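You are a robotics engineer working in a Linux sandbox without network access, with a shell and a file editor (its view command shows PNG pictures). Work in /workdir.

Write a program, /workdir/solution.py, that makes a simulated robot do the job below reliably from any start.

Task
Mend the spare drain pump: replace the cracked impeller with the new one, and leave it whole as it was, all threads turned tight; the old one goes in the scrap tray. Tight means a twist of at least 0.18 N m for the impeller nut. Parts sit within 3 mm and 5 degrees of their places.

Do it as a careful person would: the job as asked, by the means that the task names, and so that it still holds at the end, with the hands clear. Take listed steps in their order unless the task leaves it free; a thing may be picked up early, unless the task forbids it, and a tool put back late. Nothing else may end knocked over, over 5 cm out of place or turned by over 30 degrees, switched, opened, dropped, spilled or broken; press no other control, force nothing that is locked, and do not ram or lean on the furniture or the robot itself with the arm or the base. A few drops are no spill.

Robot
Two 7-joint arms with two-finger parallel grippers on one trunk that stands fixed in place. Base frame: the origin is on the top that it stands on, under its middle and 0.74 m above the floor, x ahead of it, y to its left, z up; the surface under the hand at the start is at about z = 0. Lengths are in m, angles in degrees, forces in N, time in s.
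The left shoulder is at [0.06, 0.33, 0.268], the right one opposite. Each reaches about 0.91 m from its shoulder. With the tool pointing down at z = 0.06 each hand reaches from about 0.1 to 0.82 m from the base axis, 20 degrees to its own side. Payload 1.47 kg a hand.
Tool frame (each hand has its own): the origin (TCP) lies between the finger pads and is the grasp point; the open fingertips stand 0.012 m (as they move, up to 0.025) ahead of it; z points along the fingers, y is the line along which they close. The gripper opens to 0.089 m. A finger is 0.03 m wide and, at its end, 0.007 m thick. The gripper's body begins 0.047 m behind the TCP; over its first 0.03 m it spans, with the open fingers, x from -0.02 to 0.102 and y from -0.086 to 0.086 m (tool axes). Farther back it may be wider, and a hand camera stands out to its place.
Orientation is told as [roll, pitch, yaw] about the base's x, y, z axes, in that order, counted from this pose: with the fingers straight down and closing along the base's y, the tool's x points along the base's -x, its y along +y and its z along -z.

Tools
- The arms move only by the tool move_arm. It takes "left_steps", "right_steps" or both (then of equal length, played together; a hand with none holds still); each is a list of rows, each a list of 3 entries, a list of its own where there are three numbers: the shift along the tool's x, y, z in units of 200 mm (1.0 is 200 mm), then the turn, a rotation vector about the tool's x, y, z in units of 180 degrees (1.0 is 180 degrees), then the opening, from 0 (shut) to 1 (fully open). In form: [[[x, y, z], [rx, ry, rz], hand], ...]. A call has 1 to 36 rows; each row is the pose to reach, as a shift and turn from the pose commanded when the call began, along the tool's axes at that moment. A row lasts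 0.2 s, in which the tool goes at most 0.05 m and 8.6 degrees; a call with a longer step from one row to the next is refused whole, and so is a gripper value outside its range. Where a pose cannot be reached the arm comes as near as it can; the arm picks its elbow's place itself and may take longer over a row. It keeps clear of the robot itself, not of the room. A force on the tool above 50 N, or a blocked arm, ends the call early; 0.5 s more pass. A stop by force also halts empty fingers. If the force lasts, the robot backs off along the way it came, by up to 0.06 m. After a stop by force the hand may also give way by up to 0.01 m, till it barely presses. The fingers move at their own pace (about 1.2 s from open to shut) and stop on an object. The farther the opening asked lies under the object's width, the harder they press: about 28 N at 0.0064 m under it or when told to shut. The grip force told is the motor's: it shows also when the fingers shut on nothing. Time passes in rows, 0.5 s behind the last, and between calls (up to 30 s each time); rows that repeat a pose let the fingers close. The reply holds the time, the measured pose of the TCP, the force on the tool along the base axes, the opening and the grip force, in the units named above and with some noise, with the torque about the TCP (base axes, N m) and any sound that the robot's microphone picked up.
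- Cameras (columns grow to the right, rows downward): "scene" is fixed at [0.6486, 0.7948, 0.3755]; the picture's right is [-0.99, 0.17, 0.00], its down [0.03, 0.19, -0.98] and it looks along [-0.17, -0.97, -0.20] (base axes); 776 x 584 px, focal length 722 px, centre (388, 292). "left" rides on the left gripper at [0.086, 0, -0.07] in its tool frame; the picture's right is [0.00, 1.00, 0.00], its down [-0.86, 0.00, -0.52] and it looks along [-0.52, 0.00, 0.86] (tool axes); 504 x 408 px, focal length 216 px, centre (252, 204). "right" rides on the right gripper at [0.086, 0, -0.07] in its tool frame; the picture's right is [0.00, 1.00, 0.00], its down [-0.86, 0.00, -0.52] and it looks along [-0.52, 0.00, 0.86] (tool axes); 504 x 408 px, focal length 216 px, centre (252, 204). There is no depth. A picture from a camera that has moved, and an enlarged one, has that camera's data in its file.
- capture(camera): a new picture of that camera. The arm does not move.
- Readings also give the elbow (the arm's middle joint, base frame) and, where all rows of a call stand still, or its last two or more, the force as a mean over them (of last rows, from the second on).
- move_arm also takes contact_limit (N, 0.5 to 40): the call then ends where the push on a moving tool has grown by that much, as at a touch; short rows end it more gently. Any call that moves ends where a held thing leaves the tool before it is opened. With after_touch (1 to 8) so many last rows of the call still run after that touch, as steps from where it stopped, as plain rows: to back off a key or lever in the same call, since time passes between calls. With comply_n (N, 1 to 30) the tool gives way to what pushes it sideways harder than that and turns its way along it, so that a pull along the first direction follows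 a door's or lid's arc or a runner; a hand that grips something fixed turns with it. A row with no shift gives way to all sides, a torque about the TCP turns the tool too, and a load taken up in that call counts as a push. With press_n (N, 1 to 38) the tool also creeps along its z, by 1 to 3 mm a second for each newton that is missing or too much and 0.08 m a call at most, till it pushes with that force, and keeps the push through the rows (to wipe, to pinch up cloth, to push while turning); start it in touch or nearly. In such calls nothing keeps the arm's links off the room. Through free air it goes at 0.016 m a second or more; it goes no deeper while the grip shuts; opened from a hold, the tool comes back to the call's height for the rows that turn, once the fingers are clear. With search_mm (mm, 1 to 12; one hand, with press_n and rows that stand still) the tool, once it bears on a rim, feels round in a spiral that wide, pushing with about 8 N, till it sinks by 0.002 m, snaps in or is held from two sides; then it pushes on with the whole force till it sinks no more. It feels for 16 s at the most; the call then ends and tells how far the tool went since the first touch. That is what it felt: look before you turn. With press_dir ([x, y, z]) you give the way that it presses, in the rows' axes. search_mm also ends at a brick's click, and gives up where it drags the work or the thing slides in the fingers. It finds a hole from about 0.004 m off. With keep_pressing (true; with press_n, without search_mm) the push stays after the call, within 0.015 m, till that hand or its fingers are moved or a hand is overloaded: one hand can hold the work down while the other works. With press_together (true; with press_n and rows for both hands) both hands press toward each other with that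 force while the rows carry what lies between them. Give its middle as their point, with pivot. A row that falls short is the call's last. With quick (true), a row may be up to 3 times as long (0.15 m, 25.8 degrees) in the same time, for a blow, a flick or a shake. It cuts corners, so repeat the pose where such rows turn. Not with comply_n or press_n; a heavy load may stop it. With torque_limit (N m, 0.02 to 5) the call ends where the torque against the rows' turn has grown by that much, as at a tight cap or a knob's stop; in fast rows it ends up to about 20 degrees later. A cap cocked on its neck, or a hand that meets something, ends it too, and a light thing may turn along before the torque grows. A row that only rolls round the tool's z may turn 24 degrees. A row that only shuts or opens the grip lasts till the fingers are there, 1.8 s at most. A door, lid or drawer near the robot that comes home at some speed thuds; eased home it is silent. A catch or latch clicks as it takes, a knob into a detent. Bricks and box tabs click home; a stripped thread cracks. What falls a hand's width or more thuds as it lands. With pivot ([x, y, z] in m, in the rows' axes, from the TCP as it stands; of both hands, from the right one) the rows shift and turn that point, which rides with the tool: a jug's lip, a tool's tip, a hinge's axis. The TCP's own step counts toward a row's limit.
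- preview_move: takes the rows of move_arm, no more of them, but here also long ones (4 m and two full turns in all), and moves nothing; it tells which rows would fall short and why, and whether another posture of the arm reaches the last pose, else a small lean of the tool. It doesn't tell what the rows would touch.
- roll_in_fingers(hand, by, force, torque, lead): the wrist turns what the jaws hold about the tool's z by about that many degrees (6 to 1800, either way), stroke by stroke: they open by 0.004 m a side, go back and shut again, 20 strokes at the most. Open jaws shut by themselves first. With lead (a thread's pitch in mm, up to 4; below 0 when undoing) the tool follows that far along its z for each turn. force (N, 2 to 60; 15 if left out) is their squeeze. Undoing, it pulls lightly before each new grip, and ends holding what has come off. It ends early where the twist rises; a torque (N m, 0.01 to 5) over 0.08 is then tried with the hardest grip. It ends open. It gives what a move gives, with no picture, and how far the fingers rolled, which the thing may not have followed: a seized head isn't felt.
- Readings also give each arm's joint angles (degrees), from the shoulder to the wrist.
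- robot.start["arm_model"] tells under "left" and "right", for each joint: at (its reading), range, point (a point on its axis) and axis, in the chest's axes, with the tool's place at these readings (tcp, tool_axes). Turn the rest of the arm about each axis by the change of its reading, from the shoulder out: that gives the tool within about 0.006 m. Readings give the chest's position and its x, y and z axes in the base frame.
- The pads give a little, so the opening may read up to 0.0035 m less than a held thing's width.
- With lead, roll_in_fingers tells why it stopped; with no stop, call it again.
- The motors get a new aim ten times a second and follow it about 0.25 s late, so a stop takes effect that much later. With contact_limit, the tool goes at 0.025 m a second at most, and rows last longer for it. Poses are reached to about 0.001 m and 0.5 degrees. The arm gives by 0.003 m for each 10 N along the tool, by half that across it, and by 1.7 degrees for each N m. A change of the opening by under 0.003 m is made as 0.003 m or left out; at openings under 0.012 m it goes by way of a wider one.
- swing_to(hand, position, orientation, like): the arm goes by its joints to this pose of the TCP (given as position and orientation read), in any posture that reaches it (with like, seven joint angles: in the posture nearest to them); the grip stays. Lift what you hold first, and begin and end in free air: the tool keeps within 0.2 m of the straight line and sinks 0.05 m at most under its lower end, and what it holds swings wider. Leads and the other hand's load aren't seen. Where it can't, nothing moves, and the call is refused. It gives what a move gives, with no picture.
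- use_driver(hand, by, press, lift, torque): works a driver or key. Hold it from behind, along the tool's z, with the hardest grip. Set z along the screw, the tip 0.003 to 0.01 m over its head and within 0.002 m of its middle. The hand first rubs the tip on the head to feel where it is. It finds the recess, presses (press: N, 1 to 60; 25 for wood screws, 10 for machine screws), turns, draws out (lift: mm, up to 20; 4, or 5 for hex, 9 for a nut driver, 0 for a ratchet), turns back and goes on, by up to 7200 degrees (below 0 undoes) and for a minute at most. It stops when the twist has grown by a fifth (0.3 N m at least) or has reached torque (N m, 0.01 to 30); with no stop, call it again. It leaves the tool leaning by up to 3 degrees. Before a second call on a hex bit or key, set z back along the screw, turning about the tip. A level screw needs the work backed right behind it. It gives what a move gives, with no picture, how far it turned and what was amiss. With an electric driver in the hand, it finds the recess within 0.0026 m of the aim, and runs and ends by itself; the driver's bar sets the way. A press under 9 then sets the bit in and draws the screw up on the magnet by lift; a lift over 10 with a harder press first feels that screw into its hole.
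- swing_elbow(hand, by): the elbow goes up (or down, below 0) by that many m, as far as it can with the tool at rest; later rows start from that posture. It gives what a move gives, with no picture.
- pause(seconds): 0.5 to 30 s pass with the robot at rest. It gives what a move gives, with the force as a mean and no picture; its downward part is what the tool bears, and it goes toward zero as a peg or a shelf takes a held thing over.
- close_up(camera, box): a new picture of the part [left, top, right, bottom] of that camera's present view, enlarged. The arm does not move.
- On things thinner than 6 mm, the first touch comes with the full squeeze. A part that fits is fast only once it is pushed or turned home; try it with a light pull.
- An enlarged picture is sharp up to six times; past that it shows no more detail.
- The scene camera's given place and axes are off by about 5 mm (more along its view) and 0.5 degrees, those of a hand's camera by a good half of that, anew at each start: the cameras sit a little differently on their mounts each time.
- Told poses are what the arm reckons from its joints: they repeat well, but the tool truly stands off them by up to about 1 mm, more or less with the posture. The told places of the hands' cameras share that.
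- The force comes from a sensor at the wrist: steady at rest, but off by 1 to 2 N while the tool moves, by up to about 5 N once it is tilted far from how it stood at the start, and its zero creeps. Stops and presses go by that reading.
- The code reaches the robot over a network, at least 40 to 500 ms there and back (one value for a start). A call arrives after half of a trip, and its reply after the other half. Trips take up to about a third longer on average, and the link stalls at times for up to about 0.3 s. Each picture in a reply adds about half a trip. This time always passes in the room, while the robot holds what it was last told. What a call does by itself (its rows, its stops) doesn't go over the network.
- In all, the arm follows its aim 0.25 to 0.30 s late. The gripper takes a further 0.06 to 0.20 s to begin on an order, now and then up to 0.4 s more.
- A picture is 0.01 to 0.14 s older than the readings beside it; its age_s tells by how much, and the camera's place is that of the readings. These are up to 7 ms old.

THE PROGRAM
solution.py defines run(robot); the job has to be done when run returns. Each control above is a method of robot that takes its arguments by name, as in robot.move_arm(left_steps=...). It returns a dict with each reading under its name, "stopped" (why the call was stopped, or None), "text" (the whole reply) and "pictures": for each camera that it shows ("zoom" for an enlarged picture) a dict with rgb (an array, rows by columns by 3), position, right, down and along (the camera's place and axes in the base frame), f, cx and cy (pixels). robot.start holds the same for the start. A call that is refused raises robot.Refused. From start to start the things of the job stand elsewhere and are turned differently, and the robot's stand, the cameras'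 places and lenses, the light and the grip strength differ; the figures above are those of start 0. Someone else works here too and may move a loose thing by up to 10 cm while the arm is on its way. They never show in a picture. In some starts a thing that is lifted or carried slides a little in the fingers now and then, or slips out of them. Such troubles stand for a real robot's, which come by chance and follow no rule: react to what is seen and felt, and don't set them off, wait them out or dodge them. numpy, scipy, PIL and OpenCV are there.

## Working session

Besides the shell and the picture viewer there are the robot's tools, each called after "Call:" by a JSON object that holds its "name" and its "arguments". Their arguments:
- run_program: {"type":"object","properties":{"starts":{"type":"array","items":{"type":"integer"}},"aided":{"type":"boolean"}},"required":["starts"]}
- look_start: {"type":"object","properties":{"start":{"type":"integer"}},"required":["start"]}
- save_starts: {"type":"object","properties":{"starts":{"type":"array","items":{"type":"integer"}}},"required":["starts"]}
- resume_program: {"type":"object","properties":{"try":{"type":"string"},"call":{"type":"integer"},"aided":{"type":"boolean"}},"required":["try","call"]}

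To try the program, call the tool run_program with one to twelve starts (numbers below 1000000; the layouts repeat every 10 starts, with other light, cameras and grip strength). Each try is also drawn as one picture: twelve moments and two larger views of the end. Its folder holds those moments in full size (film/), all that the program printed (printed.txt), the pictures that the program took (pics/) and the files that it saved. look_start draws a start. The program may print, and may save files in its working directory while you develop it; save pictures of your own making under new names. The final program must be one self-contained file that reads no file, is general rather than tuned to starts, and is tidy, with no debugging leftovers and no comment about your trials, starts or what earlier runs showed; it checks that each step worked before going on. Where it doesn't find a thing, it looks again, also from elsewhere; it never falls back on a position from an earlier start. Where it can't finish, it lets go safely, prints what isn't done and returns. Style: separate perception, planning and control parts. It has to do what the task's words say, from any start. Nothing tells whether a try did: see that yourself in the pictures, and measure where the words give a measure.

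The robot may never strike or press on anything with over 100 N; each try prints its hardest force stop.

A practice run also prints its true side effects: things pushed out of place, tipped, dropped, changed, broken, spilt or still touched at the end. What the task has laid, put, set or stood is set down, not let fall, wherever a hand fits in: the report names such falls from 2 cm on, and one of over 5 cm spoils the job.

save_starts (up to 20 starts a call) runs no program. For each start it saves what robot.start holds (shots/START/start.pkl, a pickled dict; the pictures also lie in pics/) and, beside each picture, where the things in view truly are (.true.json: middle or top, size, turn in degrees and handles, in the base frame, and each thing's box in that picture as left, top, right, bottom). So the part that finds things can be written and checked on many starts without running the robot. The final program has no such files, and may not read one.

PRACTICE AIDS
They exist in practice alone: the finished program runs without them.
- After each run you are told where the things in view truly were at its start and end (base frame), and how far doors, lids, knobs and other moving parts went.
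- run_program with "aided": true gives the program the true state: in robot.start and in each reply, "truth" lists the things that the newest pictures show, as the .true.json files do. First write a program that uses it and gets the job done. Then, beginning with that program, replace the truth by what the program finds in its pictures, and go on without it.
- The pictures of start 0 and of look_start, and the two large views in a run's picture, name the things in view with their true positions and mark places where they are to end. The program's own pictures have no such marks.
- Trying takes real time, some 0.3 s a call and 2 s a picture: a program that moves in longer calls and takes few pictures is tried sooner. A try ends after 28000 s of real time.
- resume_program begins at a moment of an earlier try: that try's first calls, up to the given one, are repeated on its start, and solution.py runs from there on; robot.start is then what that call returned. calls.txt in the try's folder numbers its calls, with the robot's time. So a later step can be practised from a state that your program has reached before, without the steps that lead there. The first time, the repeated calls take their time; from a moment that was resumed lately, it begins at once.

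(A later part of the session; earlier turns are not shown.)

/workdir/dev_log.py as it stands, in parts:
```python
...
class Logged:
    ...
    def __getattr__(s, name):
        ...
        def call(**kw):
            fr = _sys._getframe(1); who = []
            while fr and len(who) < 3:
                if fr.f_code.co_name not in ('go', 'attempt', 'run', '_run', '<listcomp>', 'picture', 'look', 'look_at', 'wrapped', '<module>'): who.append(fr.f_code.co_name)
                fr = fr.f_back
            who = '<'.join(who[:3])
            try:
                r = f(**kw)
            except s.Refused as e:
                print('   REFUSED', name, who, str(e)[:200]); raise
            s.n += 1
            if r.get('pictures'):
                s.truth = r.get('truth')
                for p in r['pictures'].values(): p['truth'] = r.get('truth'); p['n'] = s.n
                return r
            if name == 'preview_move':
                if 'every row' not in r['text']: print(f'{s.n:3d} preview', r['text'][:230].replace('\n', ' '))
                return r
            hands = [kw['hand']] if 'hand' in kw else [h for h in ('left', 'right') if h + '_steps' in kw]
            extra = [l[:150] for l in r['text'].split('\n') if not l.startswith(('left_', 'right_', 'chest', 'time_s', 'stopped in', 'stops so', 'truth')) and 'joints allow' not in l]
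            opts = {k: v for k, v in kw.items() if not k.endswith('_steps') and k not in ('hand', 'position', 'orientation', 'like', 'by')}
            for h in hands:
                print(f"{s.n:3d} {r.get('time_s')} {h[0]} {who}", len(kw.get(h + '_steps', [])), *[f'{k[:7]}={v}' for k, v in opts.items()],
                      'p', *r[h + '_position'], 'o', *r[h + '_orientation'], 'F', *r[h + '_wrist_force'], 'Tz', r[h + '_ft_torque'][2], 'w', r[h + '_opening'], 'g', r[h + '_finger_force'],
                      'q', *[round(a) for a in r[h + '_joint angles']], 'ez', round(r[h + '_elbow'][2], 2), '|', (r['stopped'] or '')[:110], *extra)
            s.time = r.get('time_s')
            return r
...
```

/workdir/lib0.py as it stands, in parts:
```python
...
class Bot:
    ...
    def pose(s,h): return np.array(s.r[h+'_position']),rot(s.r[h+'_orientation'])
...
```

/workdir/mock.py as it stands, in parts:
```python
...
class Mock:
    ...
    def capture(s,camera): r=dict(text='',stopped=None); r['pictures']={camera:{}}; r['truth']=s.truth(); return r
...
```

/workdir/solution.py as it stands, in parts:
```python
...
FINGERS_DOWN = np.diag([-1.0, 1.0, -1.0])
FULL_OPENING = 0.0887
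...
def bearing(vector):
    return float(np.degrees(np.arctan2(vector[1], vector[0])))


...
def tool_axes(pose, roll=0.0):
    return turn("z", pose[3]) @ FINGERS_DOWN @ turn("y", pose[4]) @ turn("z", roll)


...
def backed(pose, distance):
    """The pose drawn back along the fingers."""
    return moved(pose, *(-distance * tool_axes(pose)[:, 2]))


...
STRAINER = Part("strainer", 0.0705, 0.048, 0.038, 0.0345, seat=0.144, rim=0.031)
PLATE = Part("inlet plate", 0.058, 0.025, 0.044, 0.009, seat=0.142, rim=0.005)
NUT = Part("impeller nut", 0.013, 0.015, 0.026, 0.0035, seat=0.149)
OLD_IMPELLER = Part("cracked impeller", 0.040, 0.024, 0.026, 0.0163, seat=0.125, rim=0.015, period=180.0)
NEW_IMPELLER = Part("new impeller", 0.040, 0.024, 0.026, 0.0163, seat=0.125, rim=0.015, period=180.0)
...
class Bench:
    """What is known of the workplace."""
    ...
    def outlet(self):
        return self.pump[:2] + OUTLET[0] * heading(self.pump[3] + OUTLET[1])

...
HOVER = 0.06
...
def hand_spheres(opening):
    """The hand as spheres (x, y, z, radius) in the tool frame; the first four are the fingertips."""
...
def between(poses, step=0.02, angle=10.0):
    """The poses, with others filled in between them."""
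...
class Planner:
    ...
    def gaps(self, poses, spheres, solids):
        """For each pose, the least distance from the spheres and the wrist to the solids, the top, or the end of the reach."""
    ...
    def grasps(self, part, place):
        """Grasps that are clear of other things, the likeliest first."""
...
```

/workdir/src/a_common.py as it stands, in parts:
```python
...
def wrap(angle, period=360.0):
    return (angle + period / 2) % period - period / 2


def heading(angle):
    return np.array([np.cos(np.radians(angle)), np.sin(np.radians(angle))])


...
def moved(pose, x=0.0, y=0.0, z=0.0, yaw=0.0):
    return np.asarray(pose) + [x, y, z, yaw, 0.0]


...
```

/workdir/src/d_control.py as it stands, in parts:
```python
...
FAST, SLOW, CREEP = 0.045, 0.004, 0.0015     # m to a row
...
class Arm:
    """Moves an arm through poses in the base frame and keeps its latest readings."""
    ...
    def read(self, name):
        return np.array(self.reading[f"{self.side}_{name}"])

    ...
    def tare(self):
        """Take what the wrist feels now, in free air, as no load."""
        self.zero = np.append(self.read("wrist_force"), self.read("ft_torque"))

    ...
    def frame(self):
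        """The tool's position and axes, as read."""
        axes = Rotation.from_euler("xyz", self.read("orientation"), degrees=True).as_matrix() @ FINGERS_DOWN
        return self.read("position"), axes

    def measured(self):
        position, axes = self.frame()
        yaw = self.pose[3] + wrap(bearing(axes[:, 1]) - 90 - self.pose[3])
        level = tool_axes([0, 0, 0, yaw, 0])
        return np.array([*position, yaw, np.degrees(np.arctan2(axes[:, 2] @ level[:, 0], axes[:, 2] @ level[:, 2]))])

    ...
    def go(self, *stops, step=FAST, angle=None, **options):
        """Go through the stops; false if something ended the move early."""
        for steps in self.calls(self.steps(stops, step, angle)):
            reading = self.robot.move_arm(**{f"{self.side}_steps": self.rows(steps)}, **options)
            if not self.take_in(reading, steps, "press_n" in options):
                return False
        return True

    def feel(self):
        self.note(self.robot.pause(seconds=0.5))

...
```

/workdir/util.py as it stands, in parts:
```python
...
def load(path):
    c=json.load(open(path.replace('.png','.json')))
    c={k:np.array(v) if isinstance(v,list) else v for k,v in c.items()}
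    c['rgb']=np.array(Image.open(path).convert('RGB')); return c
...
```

```bash
cd /workdir; md5sum solution.py; ls runs/067_start645938 runs/067_start645938/pics | head -100; cut -c1-220 runs/067_start645938/calls.txt | sed -n 95,235p
```

```text
6bf20c1f08956543294a65998c61322f  solution.py
runs/067_start645938:
calls.txt
film
film.png
pics
printed.txt
solution.py

runs/067_start645938/pics:
000_left.json
000_left.png
000_right.json
000_right.png
000_scene.json
000_scene.png
001_left.json
001_left.png
003_left.json
003_left.png
006_left.json
006_left.png
008_left.json
008_left.png
009_right.json
009_right.png
012_right.json
012_right.png
014_right.json
014_right.png
017_right.json
017_right.png
023_zoom.json
023_zoom.png
027_zoom.json
027_zoom.png
030_zoom.json
030_zoom.png
036_zoom.json
036_zoom.png
040_zoom.json
040_zoom.png
047_left.json
047_left.png
048_zoom.json
048_zoom.png
052_zoom.json
052_zoom.png
059_zoom.json
059_zoom.png
063_zoom.json
063_zoom.png
072_zoom.json
072_zoom.png
075_zoom.json
075_zoom.png
079_zoom.json
079_zoom.png
083_zoom.json
083_zoom.png
087_zoom.json
087_zoom.png
095_zoom.json
095_zoom.png
098_zoom.json
098_zoom.png
106_zoom.json
106_zoom.png
141_zoom.json
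141_zoom.png
145_left.json
145_left.png
146_zoom.json
146_zoom.png
150_zoom.json
150_zoom.png
157_zoom.json
157_zoom.png
160_left.json
160_left.png
163_zoom.json
163_zoom.png
167_left.json
167_left.png
168_zoom.json
168_zoom.png
172_zoom.json
172_zoom.png
175_zoom.json
175_zoom.png
182_zoom.json
182_zoom.png
186_zoom.json
186_zoom.png
193_zoom.json
193_zoom.png
200_zoom.json
200_zoom.png
203_zoom.json
203_zoom.png
209_zoom.json
95 173.0 s move_arm
96 176.2 s move_arm
97 181.2 s move_arm
98 184.6 s move_arm
99 190.0 s move_arm
100 193.2 s move_arm
101 194.6 s move_arm
102 199.4 s move_arm
103 202.6 s move_arm
104 207.8 s move_arm
105 211.0 s move_arm
106 216.2 s move_arm
107 219.4 s move_arm
108 224.4 s move_arm
109 227.6 s move_arm
110 229.4 s move_arm
111 231.0 s move_arm
112 232.0 s move_arm
113 232.2 s close_up
114 235.8 s preview_move
115 238.1 s move_arm
116 240.5 s move_arm
117 240.8 s capture
118 241.3 s close_up
119 247.4 s preview_move
120 251.2 s move_arm
121 251.5 s close_up
122 254.3 s move_arm
123 256.3 s move_arm
124 258.1 s move_arm
125 259.8 s move_arm
126 260.8 s move_arm
127 261.1 s close_up
128 261.7 s preview_move
129 264.4 s move_arm
130 264.7 s capture
131 265.5 s preview_move
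132 267.5 s move_arm
133 267.8 s close_up
134 269.1 s move_arm
135 271.1 s move_arm
136 272.9 s move_arm
137 273.2 s capture
138 274.8 s close_up
139 276.3 s preview_move
140 283.9 s move_arm
141 284.2 s close_up
142 285.0 s preview_move
143 286.6 s move_arm
144 286.9 s close_up
145 289.2 s move_arm
146 291.4 s move_arm
147 293.0 s move_arm
148 294.6 s move_arm
149 295.6 s move_arm
150 295.8 s close_up
151 296.4 s preview_move
152 302.0 s move_arm
153 303.3 s swing_elbow
154 303.6 s close_up
155 304.8 s move_arm
156 311.8 s move_arm
157 313.4 s move_arm
158 314.4 s move_arm
159 316.1 s move_arm
160 316.4 s close_up
161 318.3 s preview_move
162 321.9 s move_arm
163 323.4 s swing_to
164 324.0 s preview_move
165 328.7 s move_arm
166 329.0 s close_up
167 330.0 s preview_move
168 331.6 s move_arm
169 331.9 s close_up
170 334.8 s move_arm
171 336.8 s move_arm
172 338.4 s move_arm
173 339.9 s move_arm
174 340.9 s move_arm
175 341.2 s close_up
176 342.6 s preview_move
177 344.4 s move_arm
178 344.7 s close_up
179 345.9 s move_arm
180 348.0 s move_arm
181 350.2 s move_arm
182 350.5 s capture
183 350.9 s close_up
184 355.4 s preview_move
185 358.9 s move_arm
186 359.2 s close_up
187 364.8 s move_arm
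188 365.9 s move_arm
189 366.9 s move_arm
190 368.3 s move_arm
191 369.2 s preview_move
192 371.9 s move_arm
193 372.2 s close_up
194 379.4 s move_arm
195 380.8 s move_arm
196 381.7 s preview_move
197 384.5 s move_arm
198 384.7 s close_up
199 391.2 s move_arm
200 392.6 s move_arm
201 393.4 s preview_move
202 396.2 s move_arm
203 396.4 s close_up
204 402.9 s move_arm
205 404.3 s move_arm
206 405.1 s preview_move
207 407.9 s move_arm
208 408.2 s close_up
209 415.4 s move_arm
210 416.8 s move_arm
211 417.6 s preview_move
212 420.3 s move_arm
213 420.6 s close_up
214 428.4 s move_arm
215 429.8 s move_arm
216 430.7 s preview_move
217 433.5 s move_arm
218 433.7 s close_up
219 441.0 s move_arm
220 442.5 s move_arm
221 443.4 s preview_move
222 446.0 s move_arm
223 446.3 s close_up
224 452.3 s move_arm
225 453.7 s move_arm
226 454.6 s preview_move
227 457.5 s move_arm
228 457.8 s close_up
229 465.8 s move_arm
230 467.2 s move_arm
231 470.2 s move_arm
```

View /workdir/runs/067_start645938/film.png

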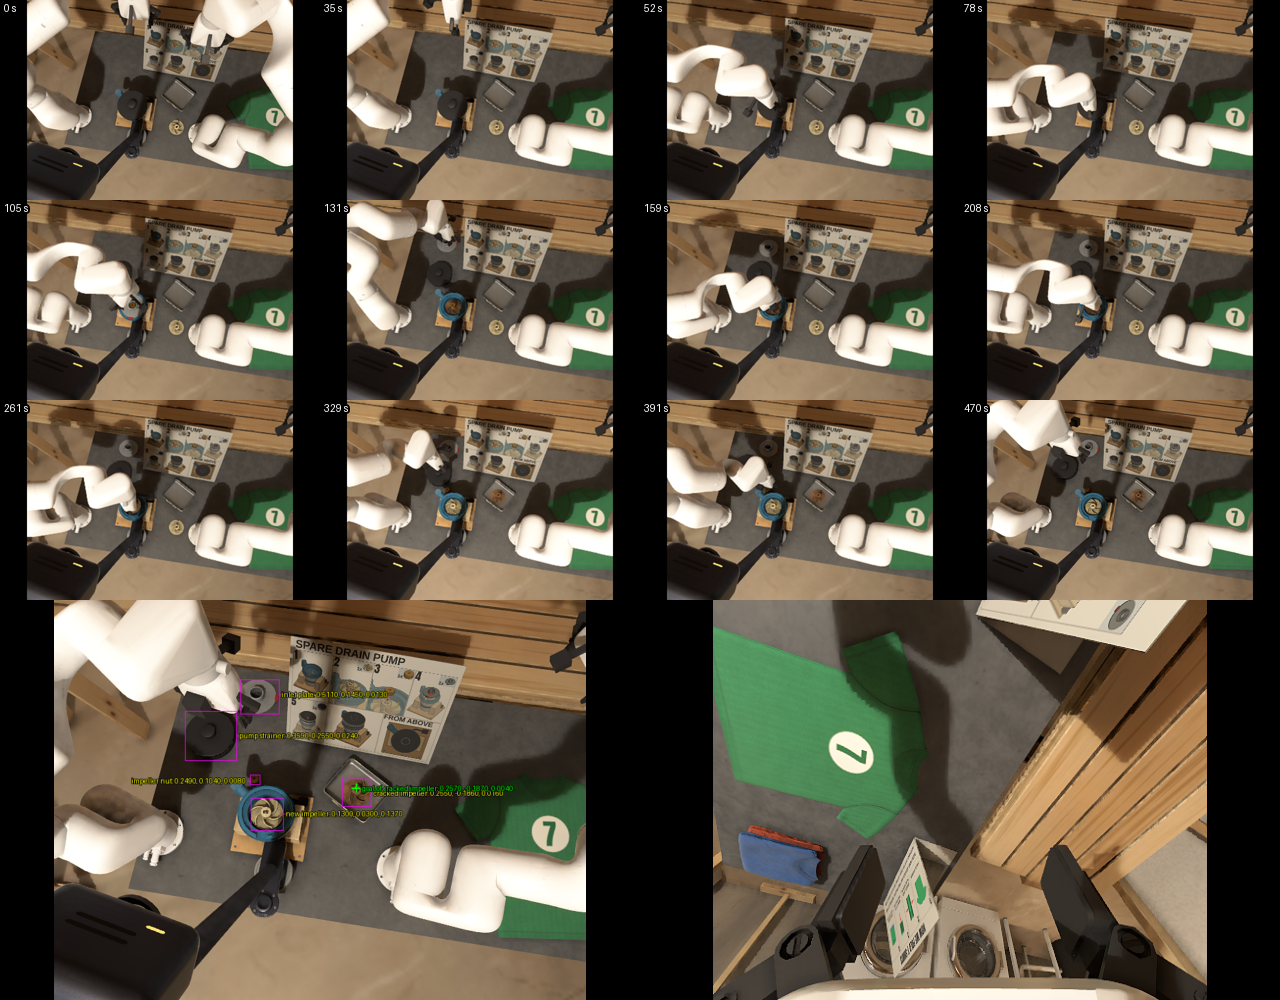

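```bash
cd /workdir; ls runs/067_start645938/pics/*.png | tail -18; python3 - <<'EOF'
import json, glob, numpy as np, cv2
import solution as S
from scipy.spatial.transform import Rotation as R
fs = sorted(glob.glob('runs/067_start645938/pics/*.json'))[-22:]
for f in fs:
    d = json.load(open(f))
    if f == fs[0]: print(d)
EOF
cat dev_play.py; cat dev_drop.py | head -40; cat t52.py
```

```text
runs/067_start645938/pics/182_zoom.png
runs/067_start645938/pics/186_zoom.png
runs/067_start645938/pics/193_zoom.png
runs/067_start645938/pics/200_zoom.png
runs/067_start645938/pics/203_zoom.png
runs/067_start645938/pics/209_zoom.png
runs/067_start645938/pics/212_zoom.png
runs/067_start645938/pics/217_left.png
runs/067_start645938/pics/218_zoom.png
runs/067_start645938/pics/221_zoom.png
runs/067_start645938/pics/229_zoom.png
runs/067_start645938/pics/234_zoom.png
runs/067_start645938/pics/240_zoom.png
runs/067_start645938/pics/245_zoom.png
runs/067_start645938/pics/251_zoom.png
runs/067_start645938/pics/256_zoom.png
runs/067_start645938/pics/262_zoom.png
runs/067_start645938/pics/267_zoom.png
{'position': [0.2861, -0.2658, 0.1755], 'right': [-0.9325, -0.3613, -0.0007], 'down': [-0.3095, 0.7976, 0.5178], 'along': [-0.1865, 0.483, -0.8555], 'f': 216.2, 'cx': 252.0, 'cy': 204.0, 'age_s': 0.049}


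def run(robot):
    arm = Arm(robot, "left")
    arm.opening = 0.0
    top = arm.pose.copy()
    print("top", top)
    for k in range(14):
        arm.go(moved(arm.pose, z=-0.001), step=CREEP, contact_limit=4)
        r = arm.reading
        print(k, arm.read("position"), arm.read("wrist_force"), arm.read("ft_torque"), arm.width, (r["stopped"] or "")[:150], [l for l in r["text"].splitlines() if l.startswith(("heard", "stopped in"))][:1] and r["text"].splitlines()[-1][:100])

# ---- practice only: let each part go on its way, and photograph where it lands
def _drop(job, part):
    rng = job.rng
    job.take(part)
    hold, arm = job.hold, job.arm
    goal = (job.planner.tray_spots(hold) if part is OLD_IMPELLER else job.seating_poses(part, 0.042) if part is NEW_IMPELLER else job.planner.spots(hold))[0]
    way = next(job.planner.routes(arm.pose, backed(goal, HOVER), arm.width, hold))
    fast = rng.random() < 0.5
    steps = arm.steps(way, step=FAST if fast else 0.02)
    d = np.array([np.linalg.norm(p[:2] - job.bench.pump[:2]) for p, _ in steps])
    want = rng.uniform(0.0, 0.17)
    k = int(np.argmin(np.abs(d - want)))
    steps = [(p, o if i <= k else part.width + 0.03) for i, (p, o) in enumerate(steps) if i <= k + 5 and p[2] >= min(steps[k][0][2], steps[i - 1][0][2] if i <= k else 9) - 0.02 or i <= k]
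    for lot in arm.calls(steps):
        arm.take_in(job.robot.move_arm(**{f"{arm.side}_steps": arm.rows(lot)}), lot, False)
    job.hold = None
    arm.go(FULL_OPENING, moved(arm.pose, z=0.04))
    t = None
    for pose in [None, *job.planner.lookouts(steps[k][0])[:3], *job.planner.lookouts(None)[3::3]]:
        if pose is not None:
            if t is not None and pose[2] > 0.35: break
            try: job.travel([pose], 0.0, FULL_OPENING)
            except Trouble: continue
        v = job.look(); v.rec['asked'].append(('locate', part.name, None))
        v.rec['bench'] = _pickle.dumps({k: v for k, v in vars(job.bench).items() if k not in ('room', 'places')})
        now = next((t for t in v.rec['truth'] if t['name'] == NAMES[part]), None)
        if now:
            t = now; p = np.array([*t['centre'][:2], t['centre'][2] - part.height / 2, 0])
            if np.linalg.norm(p[:3] - v.position) < 0.6: job.look_at(part, p).rec['asked'].append(('far', part.name, p))
    print('!!', part.name[:8], 'fast' if fast else 'slow', f'd {d[k]:.2f} z {steps[k][0][2]:.2f} ->', t and (t['centre'], t['tilt']))
    if t and t['centre'][2] > -0.1:
        job.bench.places[part] = p
        poses = [np.array([*p[:2], t['foot_top_z'][1] + h, job.planner.easy_yaw(p) + o, 0]) for h in (0.07, 0.13, 0.2) for o in (0, 70, -70, 140, -140)]
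        poses = [q for q in poses if job.planner.gaps([q], hand_spheres(FULL_OPENING), job.planner.solids())[0] > 0.012]
        for q in poses[:2]:
            try: job.travel([q], 0.0, FULL_OPENING)
            except Trouble: continue
            job.look_at(part, p).rec['asked'].append(('near', part.name, p))
        if job.bench.in_pump(p):
from t42 import *
b=Bench(np.array([0.1298,0.08,0,180.]),np.array([0.23,-0.12,0,7.5]),np.array([0.452,-0.126,0,174.]))
b.places={STRAINER:np.array([.331,.209,0,0]),PLATE:np.array([.511,.206,0,0]),OLD_IMPELLER:np.array([.231,-.119,.004,0])}
P=Planner(b,'left'); part=LYING_NUT; place=np.array([0.2544,-0.0288,0,18.6]); b.places[part]=place
print(len(P.grasps(part,place)))
hand,jaws,solids=hand_spheres(part.opening)[4:],jaw_spheres(part.opening),P.solids(part)
easy=P.easy_yaw(place); R=[]
for lean,offset,shift in product((0,12,-12,20,-18,28,-28,38,48),range(-180,181,20),(0,.007,-.007)):
    yaw=easy+offset+wrap(place[3]-easy,20.0); pose=P.grasp(part,place,yaw,lean,shift); hover=backed(pose,HOVER); way=between([pose,hover,moved(hover,z=.12)],.03)
    g1=P.gaps(way,hand,solids).min(); g2=P.gaps(way[:3],jaws,solids).min()+.006
    worst=min((P.gaps(way,hand[k:k+1],[s]).min(),k,j) for k in range(len(hand)) for j,s in enumerate(solids)) if min(g1,g2)>-.004 else None
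    R.append((round(min(g1,g2),4),lean,round(wrap(yaw-place[3])),shift,round(g1,4),round(g2,4),worst))
for r in sorted(R,key=lambda r:-r[0])[:14]: print(r)
```

```bash
cd /workdir; cat > t55.py <<'EOF'
import json, glob, numpy as np, cv2
from solution import *
fs = sorted(glob.glob('runs/067_start645938/pics/*.json'))[-12:]
poses=[]
for f in fs:
    d = json.load(open(f))
    C = np.column_stack([d['right'], d['down'], d['along']])
    M = np.column_stack([[0,1,0], [-0.857,0,-0.515], [-0.515,0,0.857]])
    A = C @ M.T
    p = np.array(d['position']) - A @ [0.086,0,-0.07]
    yaw = bearing(A[:,1]) - 90
    L = tool_axes([0,0,0,yaw,0]); lean = np.degrees(np.arctan2(A[:,2]@L[:,0], A[:,2]@L[:,2]))
    print(f[-13:], p.round(4), round(yaw,1), round(lean,1)); poses.append(np.array([*p,yaw,lean]))
b=Bench(np.array([0.13,0.03,0,180.]),np.array([0.257,-0.187,0,-31.]),np.array([0.476,-0.176,0,177.]))
b.places={STRAINER:np.array([.359,.255,0,0]),PLATE:np.array([.511,.145,0,0]),OLD_IMPELLER:np.array([.255,-.186,.004,0]),NEW_IMPELLER:np.array([.13,.03,.125,0])}
P=Planner(b,'left'); place=np.array([.249,.104,0,0]); b.places[NUT]=place
print('outlet', b.outlet())
np.set_printoptions(precision=4, suppress=True, linewidth=200)
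G=P.grasps(NUT,place); print(len(G)); 
solids=P.solids(NUT)
for g in G[:12]:
    hand=hand_spheres(NUT.opening)[4:]
    way=between([g,backed(g,HOVER)],.01)
    w=min((P.gaps(way,hand[k:k+1],[s]).min(),k,j) for k in range(len(hand)) for j,s in enumerate(solids))
    print(g, round(w[0],4), hand[w[1]], w[2])
hov=poses[-1]
for op in (NUT.opening,FULL_OPENING):
  hand=hand_spheres(op)
  for d in (0,.01,.02,.03,.04,.05,.06):
    q=backed(hov,-d)
    w=sorted((P.gaps([q],hand[k:k+1],[s]).min(),k,j) for k in range(len(hand)) for j,s in enumerate(solids))[:3]
    print(op,d,[(round(a,4),hand[k].round(3).tolist(),j) for a,k,j in w])
ims=[cv2.resize(cv2.imread(f'runs/067_start645938/pics/{n}.png'),(504,408)) for n in ('217_left','221_zoom','229_zoom')]
cv2.imwrite('/tmp/a.png',np.hstack(ims))
EOF
python3 t55.py
```

```text
212_zoom.json [0.3598 0.2554 0.1192] -193.9 0.0
217_left.json [0.3598 0.2545 0.1196] -193.9 -0.0
218_zoom.json [0.3598 0.2545 0.1197] -194.0 -0.0
221_zoom.json [0.2554 0.1015 0.0898] -189.9 -0.2
229_zoom.json [0.2553 0.1032 0.0887] -190.0 -0.3
234_zoom.json [0.2559 0.1032 0.089 ] -189.6 0.1
240_zoom.json [0.2559 0.1037 0.0894] -190.1 -0.2
245_zoom.json [0.2557 0.1034 0.0893] -190.0 -0.0
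251_zoom.json [0.2562 0.1026 0.0887] -189.6 0.1
256_zoom.json [0.2558 0.1032 0.0889] -189.7 -0.2
262_zoom.json [0.2549 0.1034 0.0889] -189.9 -0.0
267_zoom.json [0.2562 0.1028 0.0894] -190.0 -0.0
outlet [0.1907991  0.11683012]
73
[  0.2559   0.1028   0.0281 169.9052   0.    ] 0.0066 [ 0.    -0.02  -0.13   0.042] 12
[  0.2482   0.1041   0.0303 169.9052 -12.    ] 0.0089 [0.     0.03   0.0006 0.014 ] 7
[  0.2482   0.1039   0.0303 189.9052 -12.    ] 0.009 [ 0.     -0.03    0.0006  0.014 ] 7
[  0.255    0.1029   0.0303 169.9052 -12.    ] 0.0156 [0.     0.03   0.0006 0.014 ] 7
[  0.2505   0.1037   0.031  169.9052 -18.    ] 0.0111 [0.     0.03   0.0006 0.014 ] 7
[  0.255    0.105    0.0303 189.9052 -12.    ] 0.0157 [ 0.     -0.03    0.0006  0.014 ] 7
[  0.2505   0.1043   0.031  189.9052 -18.    ] 0.0112 [ 0.     -0.03    0.0006  0.014 ] 7
[  0.2571   0.1026   0.031  169.9052 -18.    ] 0.0176 [0.     0.03   0.0006 0.014 ] 7
[  0.2571   0.1054   0.031  189.9052 -18.    ] 0.0177 [ 0.     -0.03    0.0006  0.014 ] 7
[  0.2543   0.1031   0.0315 169.9052 -28.    ] 0.0147 [0.     0.03   0.0006 0.014 ] 7
[  0.2543   0.1049   0.0315 189.9052 -28.    ] 0.0148 [ 0.     -0.03    0.0006  0.014 ] 7
[  0.2603   0.102    0.0315 169.9052 -28.    ] 0.0208 [0.     0.03   0.0006 0.014 ] 7
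0.048 0 [(np.float64(0.0098), [0.0, -0.025, -0.09, 0.04], 12), (np.float64(0.0123), [0.0, 0.025, -0.09, 0.04], 12), (np.float64(0.0177), [0.0, 0.025, -0.09, 0.04], 10)]
0.048 0.01 [(np.float64(0.0098), [0.0, -0.025, -0.09, 0.04], 12), (np.float64(0.0123), [0.0, 0.025, -0.09, 0.04], 12), (np.float64(0.0174), [0.0, -0.02, -0.13, 0.042], 12)]
0.048 0.02 [(np.float64(0.0074), [0.0, -0.02, -0.13, 0.042], 12), (np.float64(0.0086), [0.0, 0.02, -0.13, 0.042], 12), (np.float64(0.0098), [0.0, -0.025, -0.09, 0.04], 12)]
0.048 0.03 [(np.float64(0.0069), [0.0, -0.02, -0.13, 0.042], 12), (np.float64(0.0086), [0.0, 0.02, -0.13, 0.042], 12), (np.float64(0.0097), [0.0, -0.025, -0.09, 0.04], 12)]
0.048 0.04 [(np.float64(0.0069), [0.0, -0.02, -0.13, 0.042], 12), (np.float64(0.0086), [0.0, 0.02, -0.13, 0.042], 12), (np.float64(0.0097), [0.0, -0.025, -0.09, 0.04], 12)]
0.048 0.05 [(np.float64(0.0069), [0.0, -0.02, -0.13, 0.042], 12), (np.float64(0.0086), [0.0, 0.02, -0.13, 0.042], 12), (np.float64(0.0097), [0.0, -0.025, -0.09, 0.04], 12)]
0.048 0.06 [(np.float64(0.0069), [0.0, -0.02, -0.13, 0.042], 12), (np.float64(0.0085), [0.0, 0.02, -0.13, 0.042], 12), (np.float64(0.0097), [0.0, -0.025, -0.09, 0.04], 12)]
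0.0887 0 [(np.float64(0.0098), [0.0, -0.025, -0.09, 0.04], 12), (np.float64(0.0123), [0.0, 0.025, -0.09, 0.04], 12), (np.float64(0.0177), [0.0, 0.025, -0.09, 0.04], 10)]
0.0887 0.01 [(np.float64(0.0098), [0.0, -0.025, -0.09, 0.04], 12), (np.float64(0.0123), [0.0, 0.025, -0.09, 0.04], 12), (np.float64(0.0174), [0.0, -0.02, -0.13, 0.042], 12)]
0.0887 0.02 [(np.float64(0.0074), [0.0, -0.02, -0.13, 0.042], 12), (np.float64(0.0086), [0.0, 0.02, -0.13, 0.042], 12), (np.float64(0.0098), [0.0, -0.025, -0.09, 0.04], 12)]
0.0887 0.03 [(np.float64(0.0069), [0.0, -0.02, -0.13, 0.042], 12), (np.float64(0.0086), [0.0, 0.02, -0.13, 0.042], 12), (np.float64(0.0097), [0.0, -0.025, -0.09, 0.04], 12)]
0.0887 0.04 [(np.float64(0.0069), [0.0, -0.02, -0.13, 0.042], 12), (np.float64(0.0086), [0.0, 0.02, -0.13, 0.042], 12), (np.float64(0.0097), [0.0, -0.025, -0.09, 0.04], 12)]
0.0887 0.05 [(np.float64(0.0069), [0.0, -0.02, -0.13, 0.042], 12), (np.float64(0.0086), [0.0, 0.02, -0.13, 0.042], 12), (np.float64(0.0097), [0.0, -0.025, -0.09, 0.04], 12)]
0.0887 0.06 [(np.float64(0.0069), [0.0, -0.02, -0.13, 0.042], 12), (np.float64(0.0085), [0.0, 0.02, -0.13, 0.042], 12), (np.float64(0.0097), [0.0, -0.025, -0.09, 0.04], 12)]
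```

View /tmp/a.png

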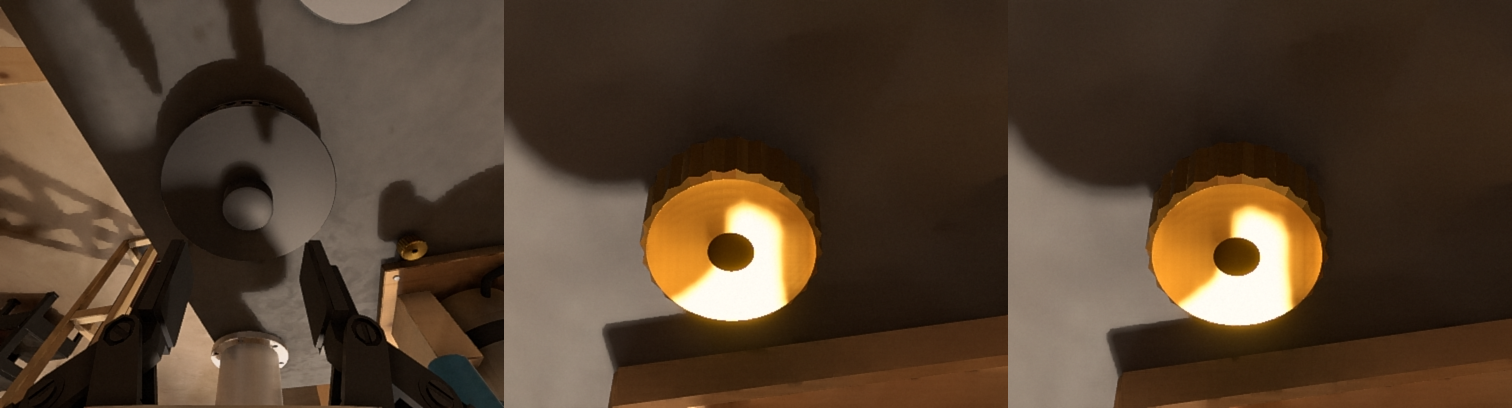

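```bash
cd /workdir; cat > dev_probe.py <<'EOF'


def run(robot):
    np.set_printoptions(precision=4, suppress=True, linewidth=200)
    arm = Arm(robot, "left")
    arm.feel(); arm.tare()
    print("start", arm.pose, arm.width, arm.read("joint angles"))
    top = arm.pose.copy()
    def probe(pose, depth):
        arm.go(moved(arm.pose, z=0.16 - arm.pose[2]), moved(pose, z=0.16 - pose[2]), NUT.opening, moved(pose, z=0.115 - pose[2]))
        arm.feel(); arm.tare()
        free = arm.go(moved(pose, z=depth - pose[2]), step=SLOW, contact_limit=8)
        txt = (arm.reading["stopped"] or "")[:200]
        if not free:
            arm.go(moved(arm.pose, z=-0.003), step=CREEP, contact_limit=12); arm.feel()
        F, T = arm.force, arm.read("ft_torque") - arm.zero[3:]
        p, A = arm.frame()
        r0 = np.cross(F, T) / max(F @ F, 1e-9)
        print("pose", pose, "free", free, "at", arm.measured(), "F", F, "T", T, "line pt(tool)", A.T @ r0, "dir(tool)", A.T @ F / np.linalg.norm(F), "base", p + r0)
        return free
    probe(top, 0.028)
    for dx in (0.004, 0.008, 0.012, 0.016):
        if probe(moved(top, x=dx), 0.036): break
    arm.go(moved(arm.pose, z=0.16 - arm.pose[2]))
    robot.capture(camera="scene")
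    robot.capture(camera="left")
EOF
S="src/a_common.py src/b1_core.py src/b2_eyes.py src/c_planning.py src/d_control.py src/e_job.py"; cat $S dev_probe.py > solution.py; python3 -c "import solution"
```

```text
(no output)
```

Call:
{"name": "resume_program", "arguments": {"try": "067_start645938", "call": 186, "aided": false}}

```text
start 645938: the program ran to its end; ended at 392 s after 17 calls; force stops 0; side effects: none; picture: runs/068_start645938/film.png
truly, at the start (base frame, m): new impeller middle [0.08, -0.2, 0.012], turned -50.0 degrees; pump strainer middle [0.13, 0.03, 0.168], turned -90.0 degrees; scrap tray inside top [0.257, -0.187, 0.004], turned -121.0 degrees; drain pump leaflet middle [0.476, -0.176, 0.133], turned -93.0 degrees; scrap tray middle [0.257, -0.187, 0.014], turned -121.0 degrees
truly, at the end (base frame, m): new impeller middle [0.13, 0.03, 0.137], turned 91.0 degrees; inlet plate middle [0.511, 0.145, 0.013], turned 5.0 degrees; impeller nut middle [0.249, 0.104, 0.008], turned -29.0 degrees; pump strainer middle [0.359, 0.255, 0.024], turned -28.0 degrees; cracked impeller middle [0.255, -0.186, 0.016], turned -76.0 degrees; scrap tray inside top [0.257, -0.187, 0.004], turned -121.0 degrees; scrap tray middle [0.257, -0.187, 0.014], turned -121.0 degrees; drain pump leaflet middle [0.476, -0.176, 0.133], turned -93.0 degrees
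start [  0.255    0.1018   0.0885 169.9998  -0.    ] 0.0889 [ 19.8 -21.3  32.5 161.   18.1  38.7  26.2]
pose [  0.255    0.1018   0.0885 169.9998  -0.    ] free False at [  0.2554   0.1016   0.059  170.0016  -0.3   ] F [-3.4  1.7  9. ] T [0.09 0.15 0.01] line pt(tool) [-0.0153 -0.0063  0.007 ] dir(tool) [-0.3778 -0.1061 -0.9198] base [0.2414 0.1104 0.0521]
pose [  0.259    0.1018   0.0885 169.9998   0.    ] free False at [  0.2593   0.1014   0.0591 169.9007  -0.4   ] F [-3.7  3.2  9.2] T [-0.1   0.17 -0.08] line pt(tool) [-0.0145  0.014   0.003 ] dir(tool) [-0.4096 -0.2385 -0.8805] base [0.2425 0.0902 0.0563]
pose [  0.263    0.1018   0.0885 169.9998   0.    ] free True at [  0.2636   0.1016   0.0357 169.9997  -0.2   ] F [-0.1  0.   0.3] T [ 0.   -0.01 -0.01] line pt(tool) [ 0.0312  0.0046 -0.0101] dir(tool) [-0.3147  0.0533 -0.9477] base [0.2936 0.0916 0.0457]
```

```bash
cd /workdir; cat > dev_probe.py <<'EOF'


def run(robot):
    np.set_printoptions(precision=4, suppress=True, linewidth=200)
    arm = Arm(robot, "left")
    arm.feel(); arm.tare()
    outlet, away = np.array([0.1908, 0.1168]), 30.0
    arm.go(moved(arm.pose, z=0.2 - arm.pose[2]), 0.03)
    for side in (90, 112, 135, 157, 180, 202, 225, 247, 270):
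        # the outlet lies at this bearing in the tool frame
        yaw = min((y for y in np.arange(30, 330, 1.0)), key=lambda y: abs(wrap(bearing(tool_axes([0, 0, 0, y, 0]).T @ np.append(-heading(away), 0)) - side)))
        out = []
        far = np.array([*outlet + 0.105 * heading(away), 0.2, yaw, 0.0])
        arm.go(far)
        for z in (0.085, 0.068, 0.05, 0.032):
            start = np.array([*far[:2], z, yaw, 0.0])
            if not arm.go(start, contact_limit=6):
                out.append("blocked"); break
            arm.feel(); arm.tare()
            free = arm.go(moved(start, *-0.072 * heading(away)), step=0.003, contact_limit=3)
            out.append(f"{z - 0.15:+.3f}: {np.linalg.norm(arm.measured()[:2] - outlet) - 0.017:.4f}{'*' * free}")
            arm.go(start)
        arm.go(far)
        print(side, yaw, out)
EOF
S="src/a_common.py src/b1_core.py src/b2_eyes.py src/c_planning.py src/d_control.py src/e_job.py"; cat $S dev_probe.py > solution.py; python3 -c "import solution"
```

```text
(no output)
```

Call:
{"name": "resume_program", "arguments": {"try": "067_start645938", "call": 186, "aided": false}}

```text
start 645938: the program ran to its end; ended at 703 s after 164 calls; force stops 0; side effects: none; picture: runs/069_start645938/film.png
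truly, at the start (base frame, m): new impeller middle [0.08, -0.2, 0.012], turned -50.0 degrees; pump strainer middle [0.13, 0.03, 0.168], turned -90.0 degrees; scrap tray inside top [0.257, -0.187, 0.004], turned -121.0 degrees; drain pump leaflet middle [0.476, -0.176, 0.133], turned -93.0 degrees; scrap tray middle [0.257, -0.187, 0.014], turned -121.0 degrees
truly, at the end (base frame, m): new impeller middle [0.13, 0.03, 0.137], turned 91.0 degrees; inlet plate middle [0.511, 0.145, 0.013], turned 5.0 degrees; impeller nut middle [0.249, 0.104, 0.008], turned -29.0 degrees; pump strainer middle [0.359, 0.255, 0.024], turned -28.0 degrees; cracked impeller middle [0.255, -0.186, 0.016], turned -76.0 degrees; scrap tray inside top [0.257, -0.187, 0.004], turned -121.0 degrees; scrap tray middle [0.257, -0.187, 0.014], turned -121.0 degrees; drain pump leaflet middle [0.476, -0.176, 0.133], turned -93.0 degrees
90 120.0 ['-0.065: 0.0661', '-0.082: 0.0667', '-0.100: 0.0665', '-0.118: 0.0592']
112 142.0 ['-0.065: 0.0493', '-0.082: 0.0519', '-0.100: 0.0515', '-0.118: 0.0518']
135 165.0 ['-0.065: 0.0349', '-0.082: 0.0386', '-0.100: 0.0397', '-0.118: 0.0400']
157 187.0 ['-0.065: 0.0243', '-0.082: 0.0273', '-0.100: 0.0557', '-0.118: 0.0561']
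180 210.0 ['-0.065: 0.0213', '-0.082: 0.0242', '-0.100: 0.0556', '-0.118: 0.0554']
202 232.0 ['-0.065: 0.0242', '-0.082: 0.0277', '-0.100: 0.0561', '-0.118: 0.0567']
225 255.0 ['-0.065: 0.0358', '-0.082: 0.0399', '-0.100: 0.0404', '-0.118: 0.0412']
247 277.0 ['-0.065: 0.0493', '-0.082: 0.0518', '-0.100: 0.0512', '-0.118: 0.0508']
270 300.0 ['-0.065: 0.0667', '-0.082: 0.0664', '-0.100: 0.0666', '-0.118: 0.0594']
```

```bash
cd /workdir; ls runs/068_start645938/pics | tail -6; cat > t56.py <<'EOF'
import json, glob, numpy as np, cv2, pickle, util
from solution import *
tiles=[]
for s in range(10):
    try: d=util.start(s)
    except Exception as e: print(s,e); continue
    pic=d['pictures']['scene']; im=np.ascontiguousarray(pic['rgb'][...,::-1])
    for side in ('left','right'):
        p=np.array(d[side+'_position']); A=Rotation.from_euler('xyz',d[side+'_orientation'],degrees=True).as_matrix()@FINGERS_DOWN
        def pr(X):
            v=(X-np.array(pic['position'])); z=v@pic['along']
            return np.array([pic['cx']+pic['f']*(v@pic['right'])/z, pic['cy']+pic['f']*(v@pic['down'])/z]), z
        c,z=pr(p+A@[0,0,-0.12]); h=pic['f']*0.16/z
        if z<0 or not (0<c[0]<im.shape[1] and h*0.4<c[1]<im.shape[0]): continue
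        k=200/h; M=np.array([[k,0,200-k*c[0]],[0,k,200-k*c[1]]])
        t=cv2.warpAffine(im,M,(400,400),flags=cv2.INTER_CUBIC)
        for zz in (-0.091,-0.12,-0.15,-0.18):
            u,_=pr(p+A@[-0.055,0,zz]); u=M@[*u,1]; cv2.circle(t,tuple(int(x) for x in u),2,(0,0,255),-1)
        cv2.putText(t,f'{s} {side}',(3,14),0,0.5,(0,255,255),1); tiles.append(t)
print(len(tiles)); tiles=(tiles+[tiles[0]*0]*8)[:8]
cv2.imwrite('/tmp/a.png',np.vstack([np.hstack(tiles[:4]),np.hstack(tiles[4:])]))
EOF
python3 t56.py
```

```text
222_zoom.json
222_zoom.png
240_scene.json
240_scene.png
241_left.json
241_left.png
8
```

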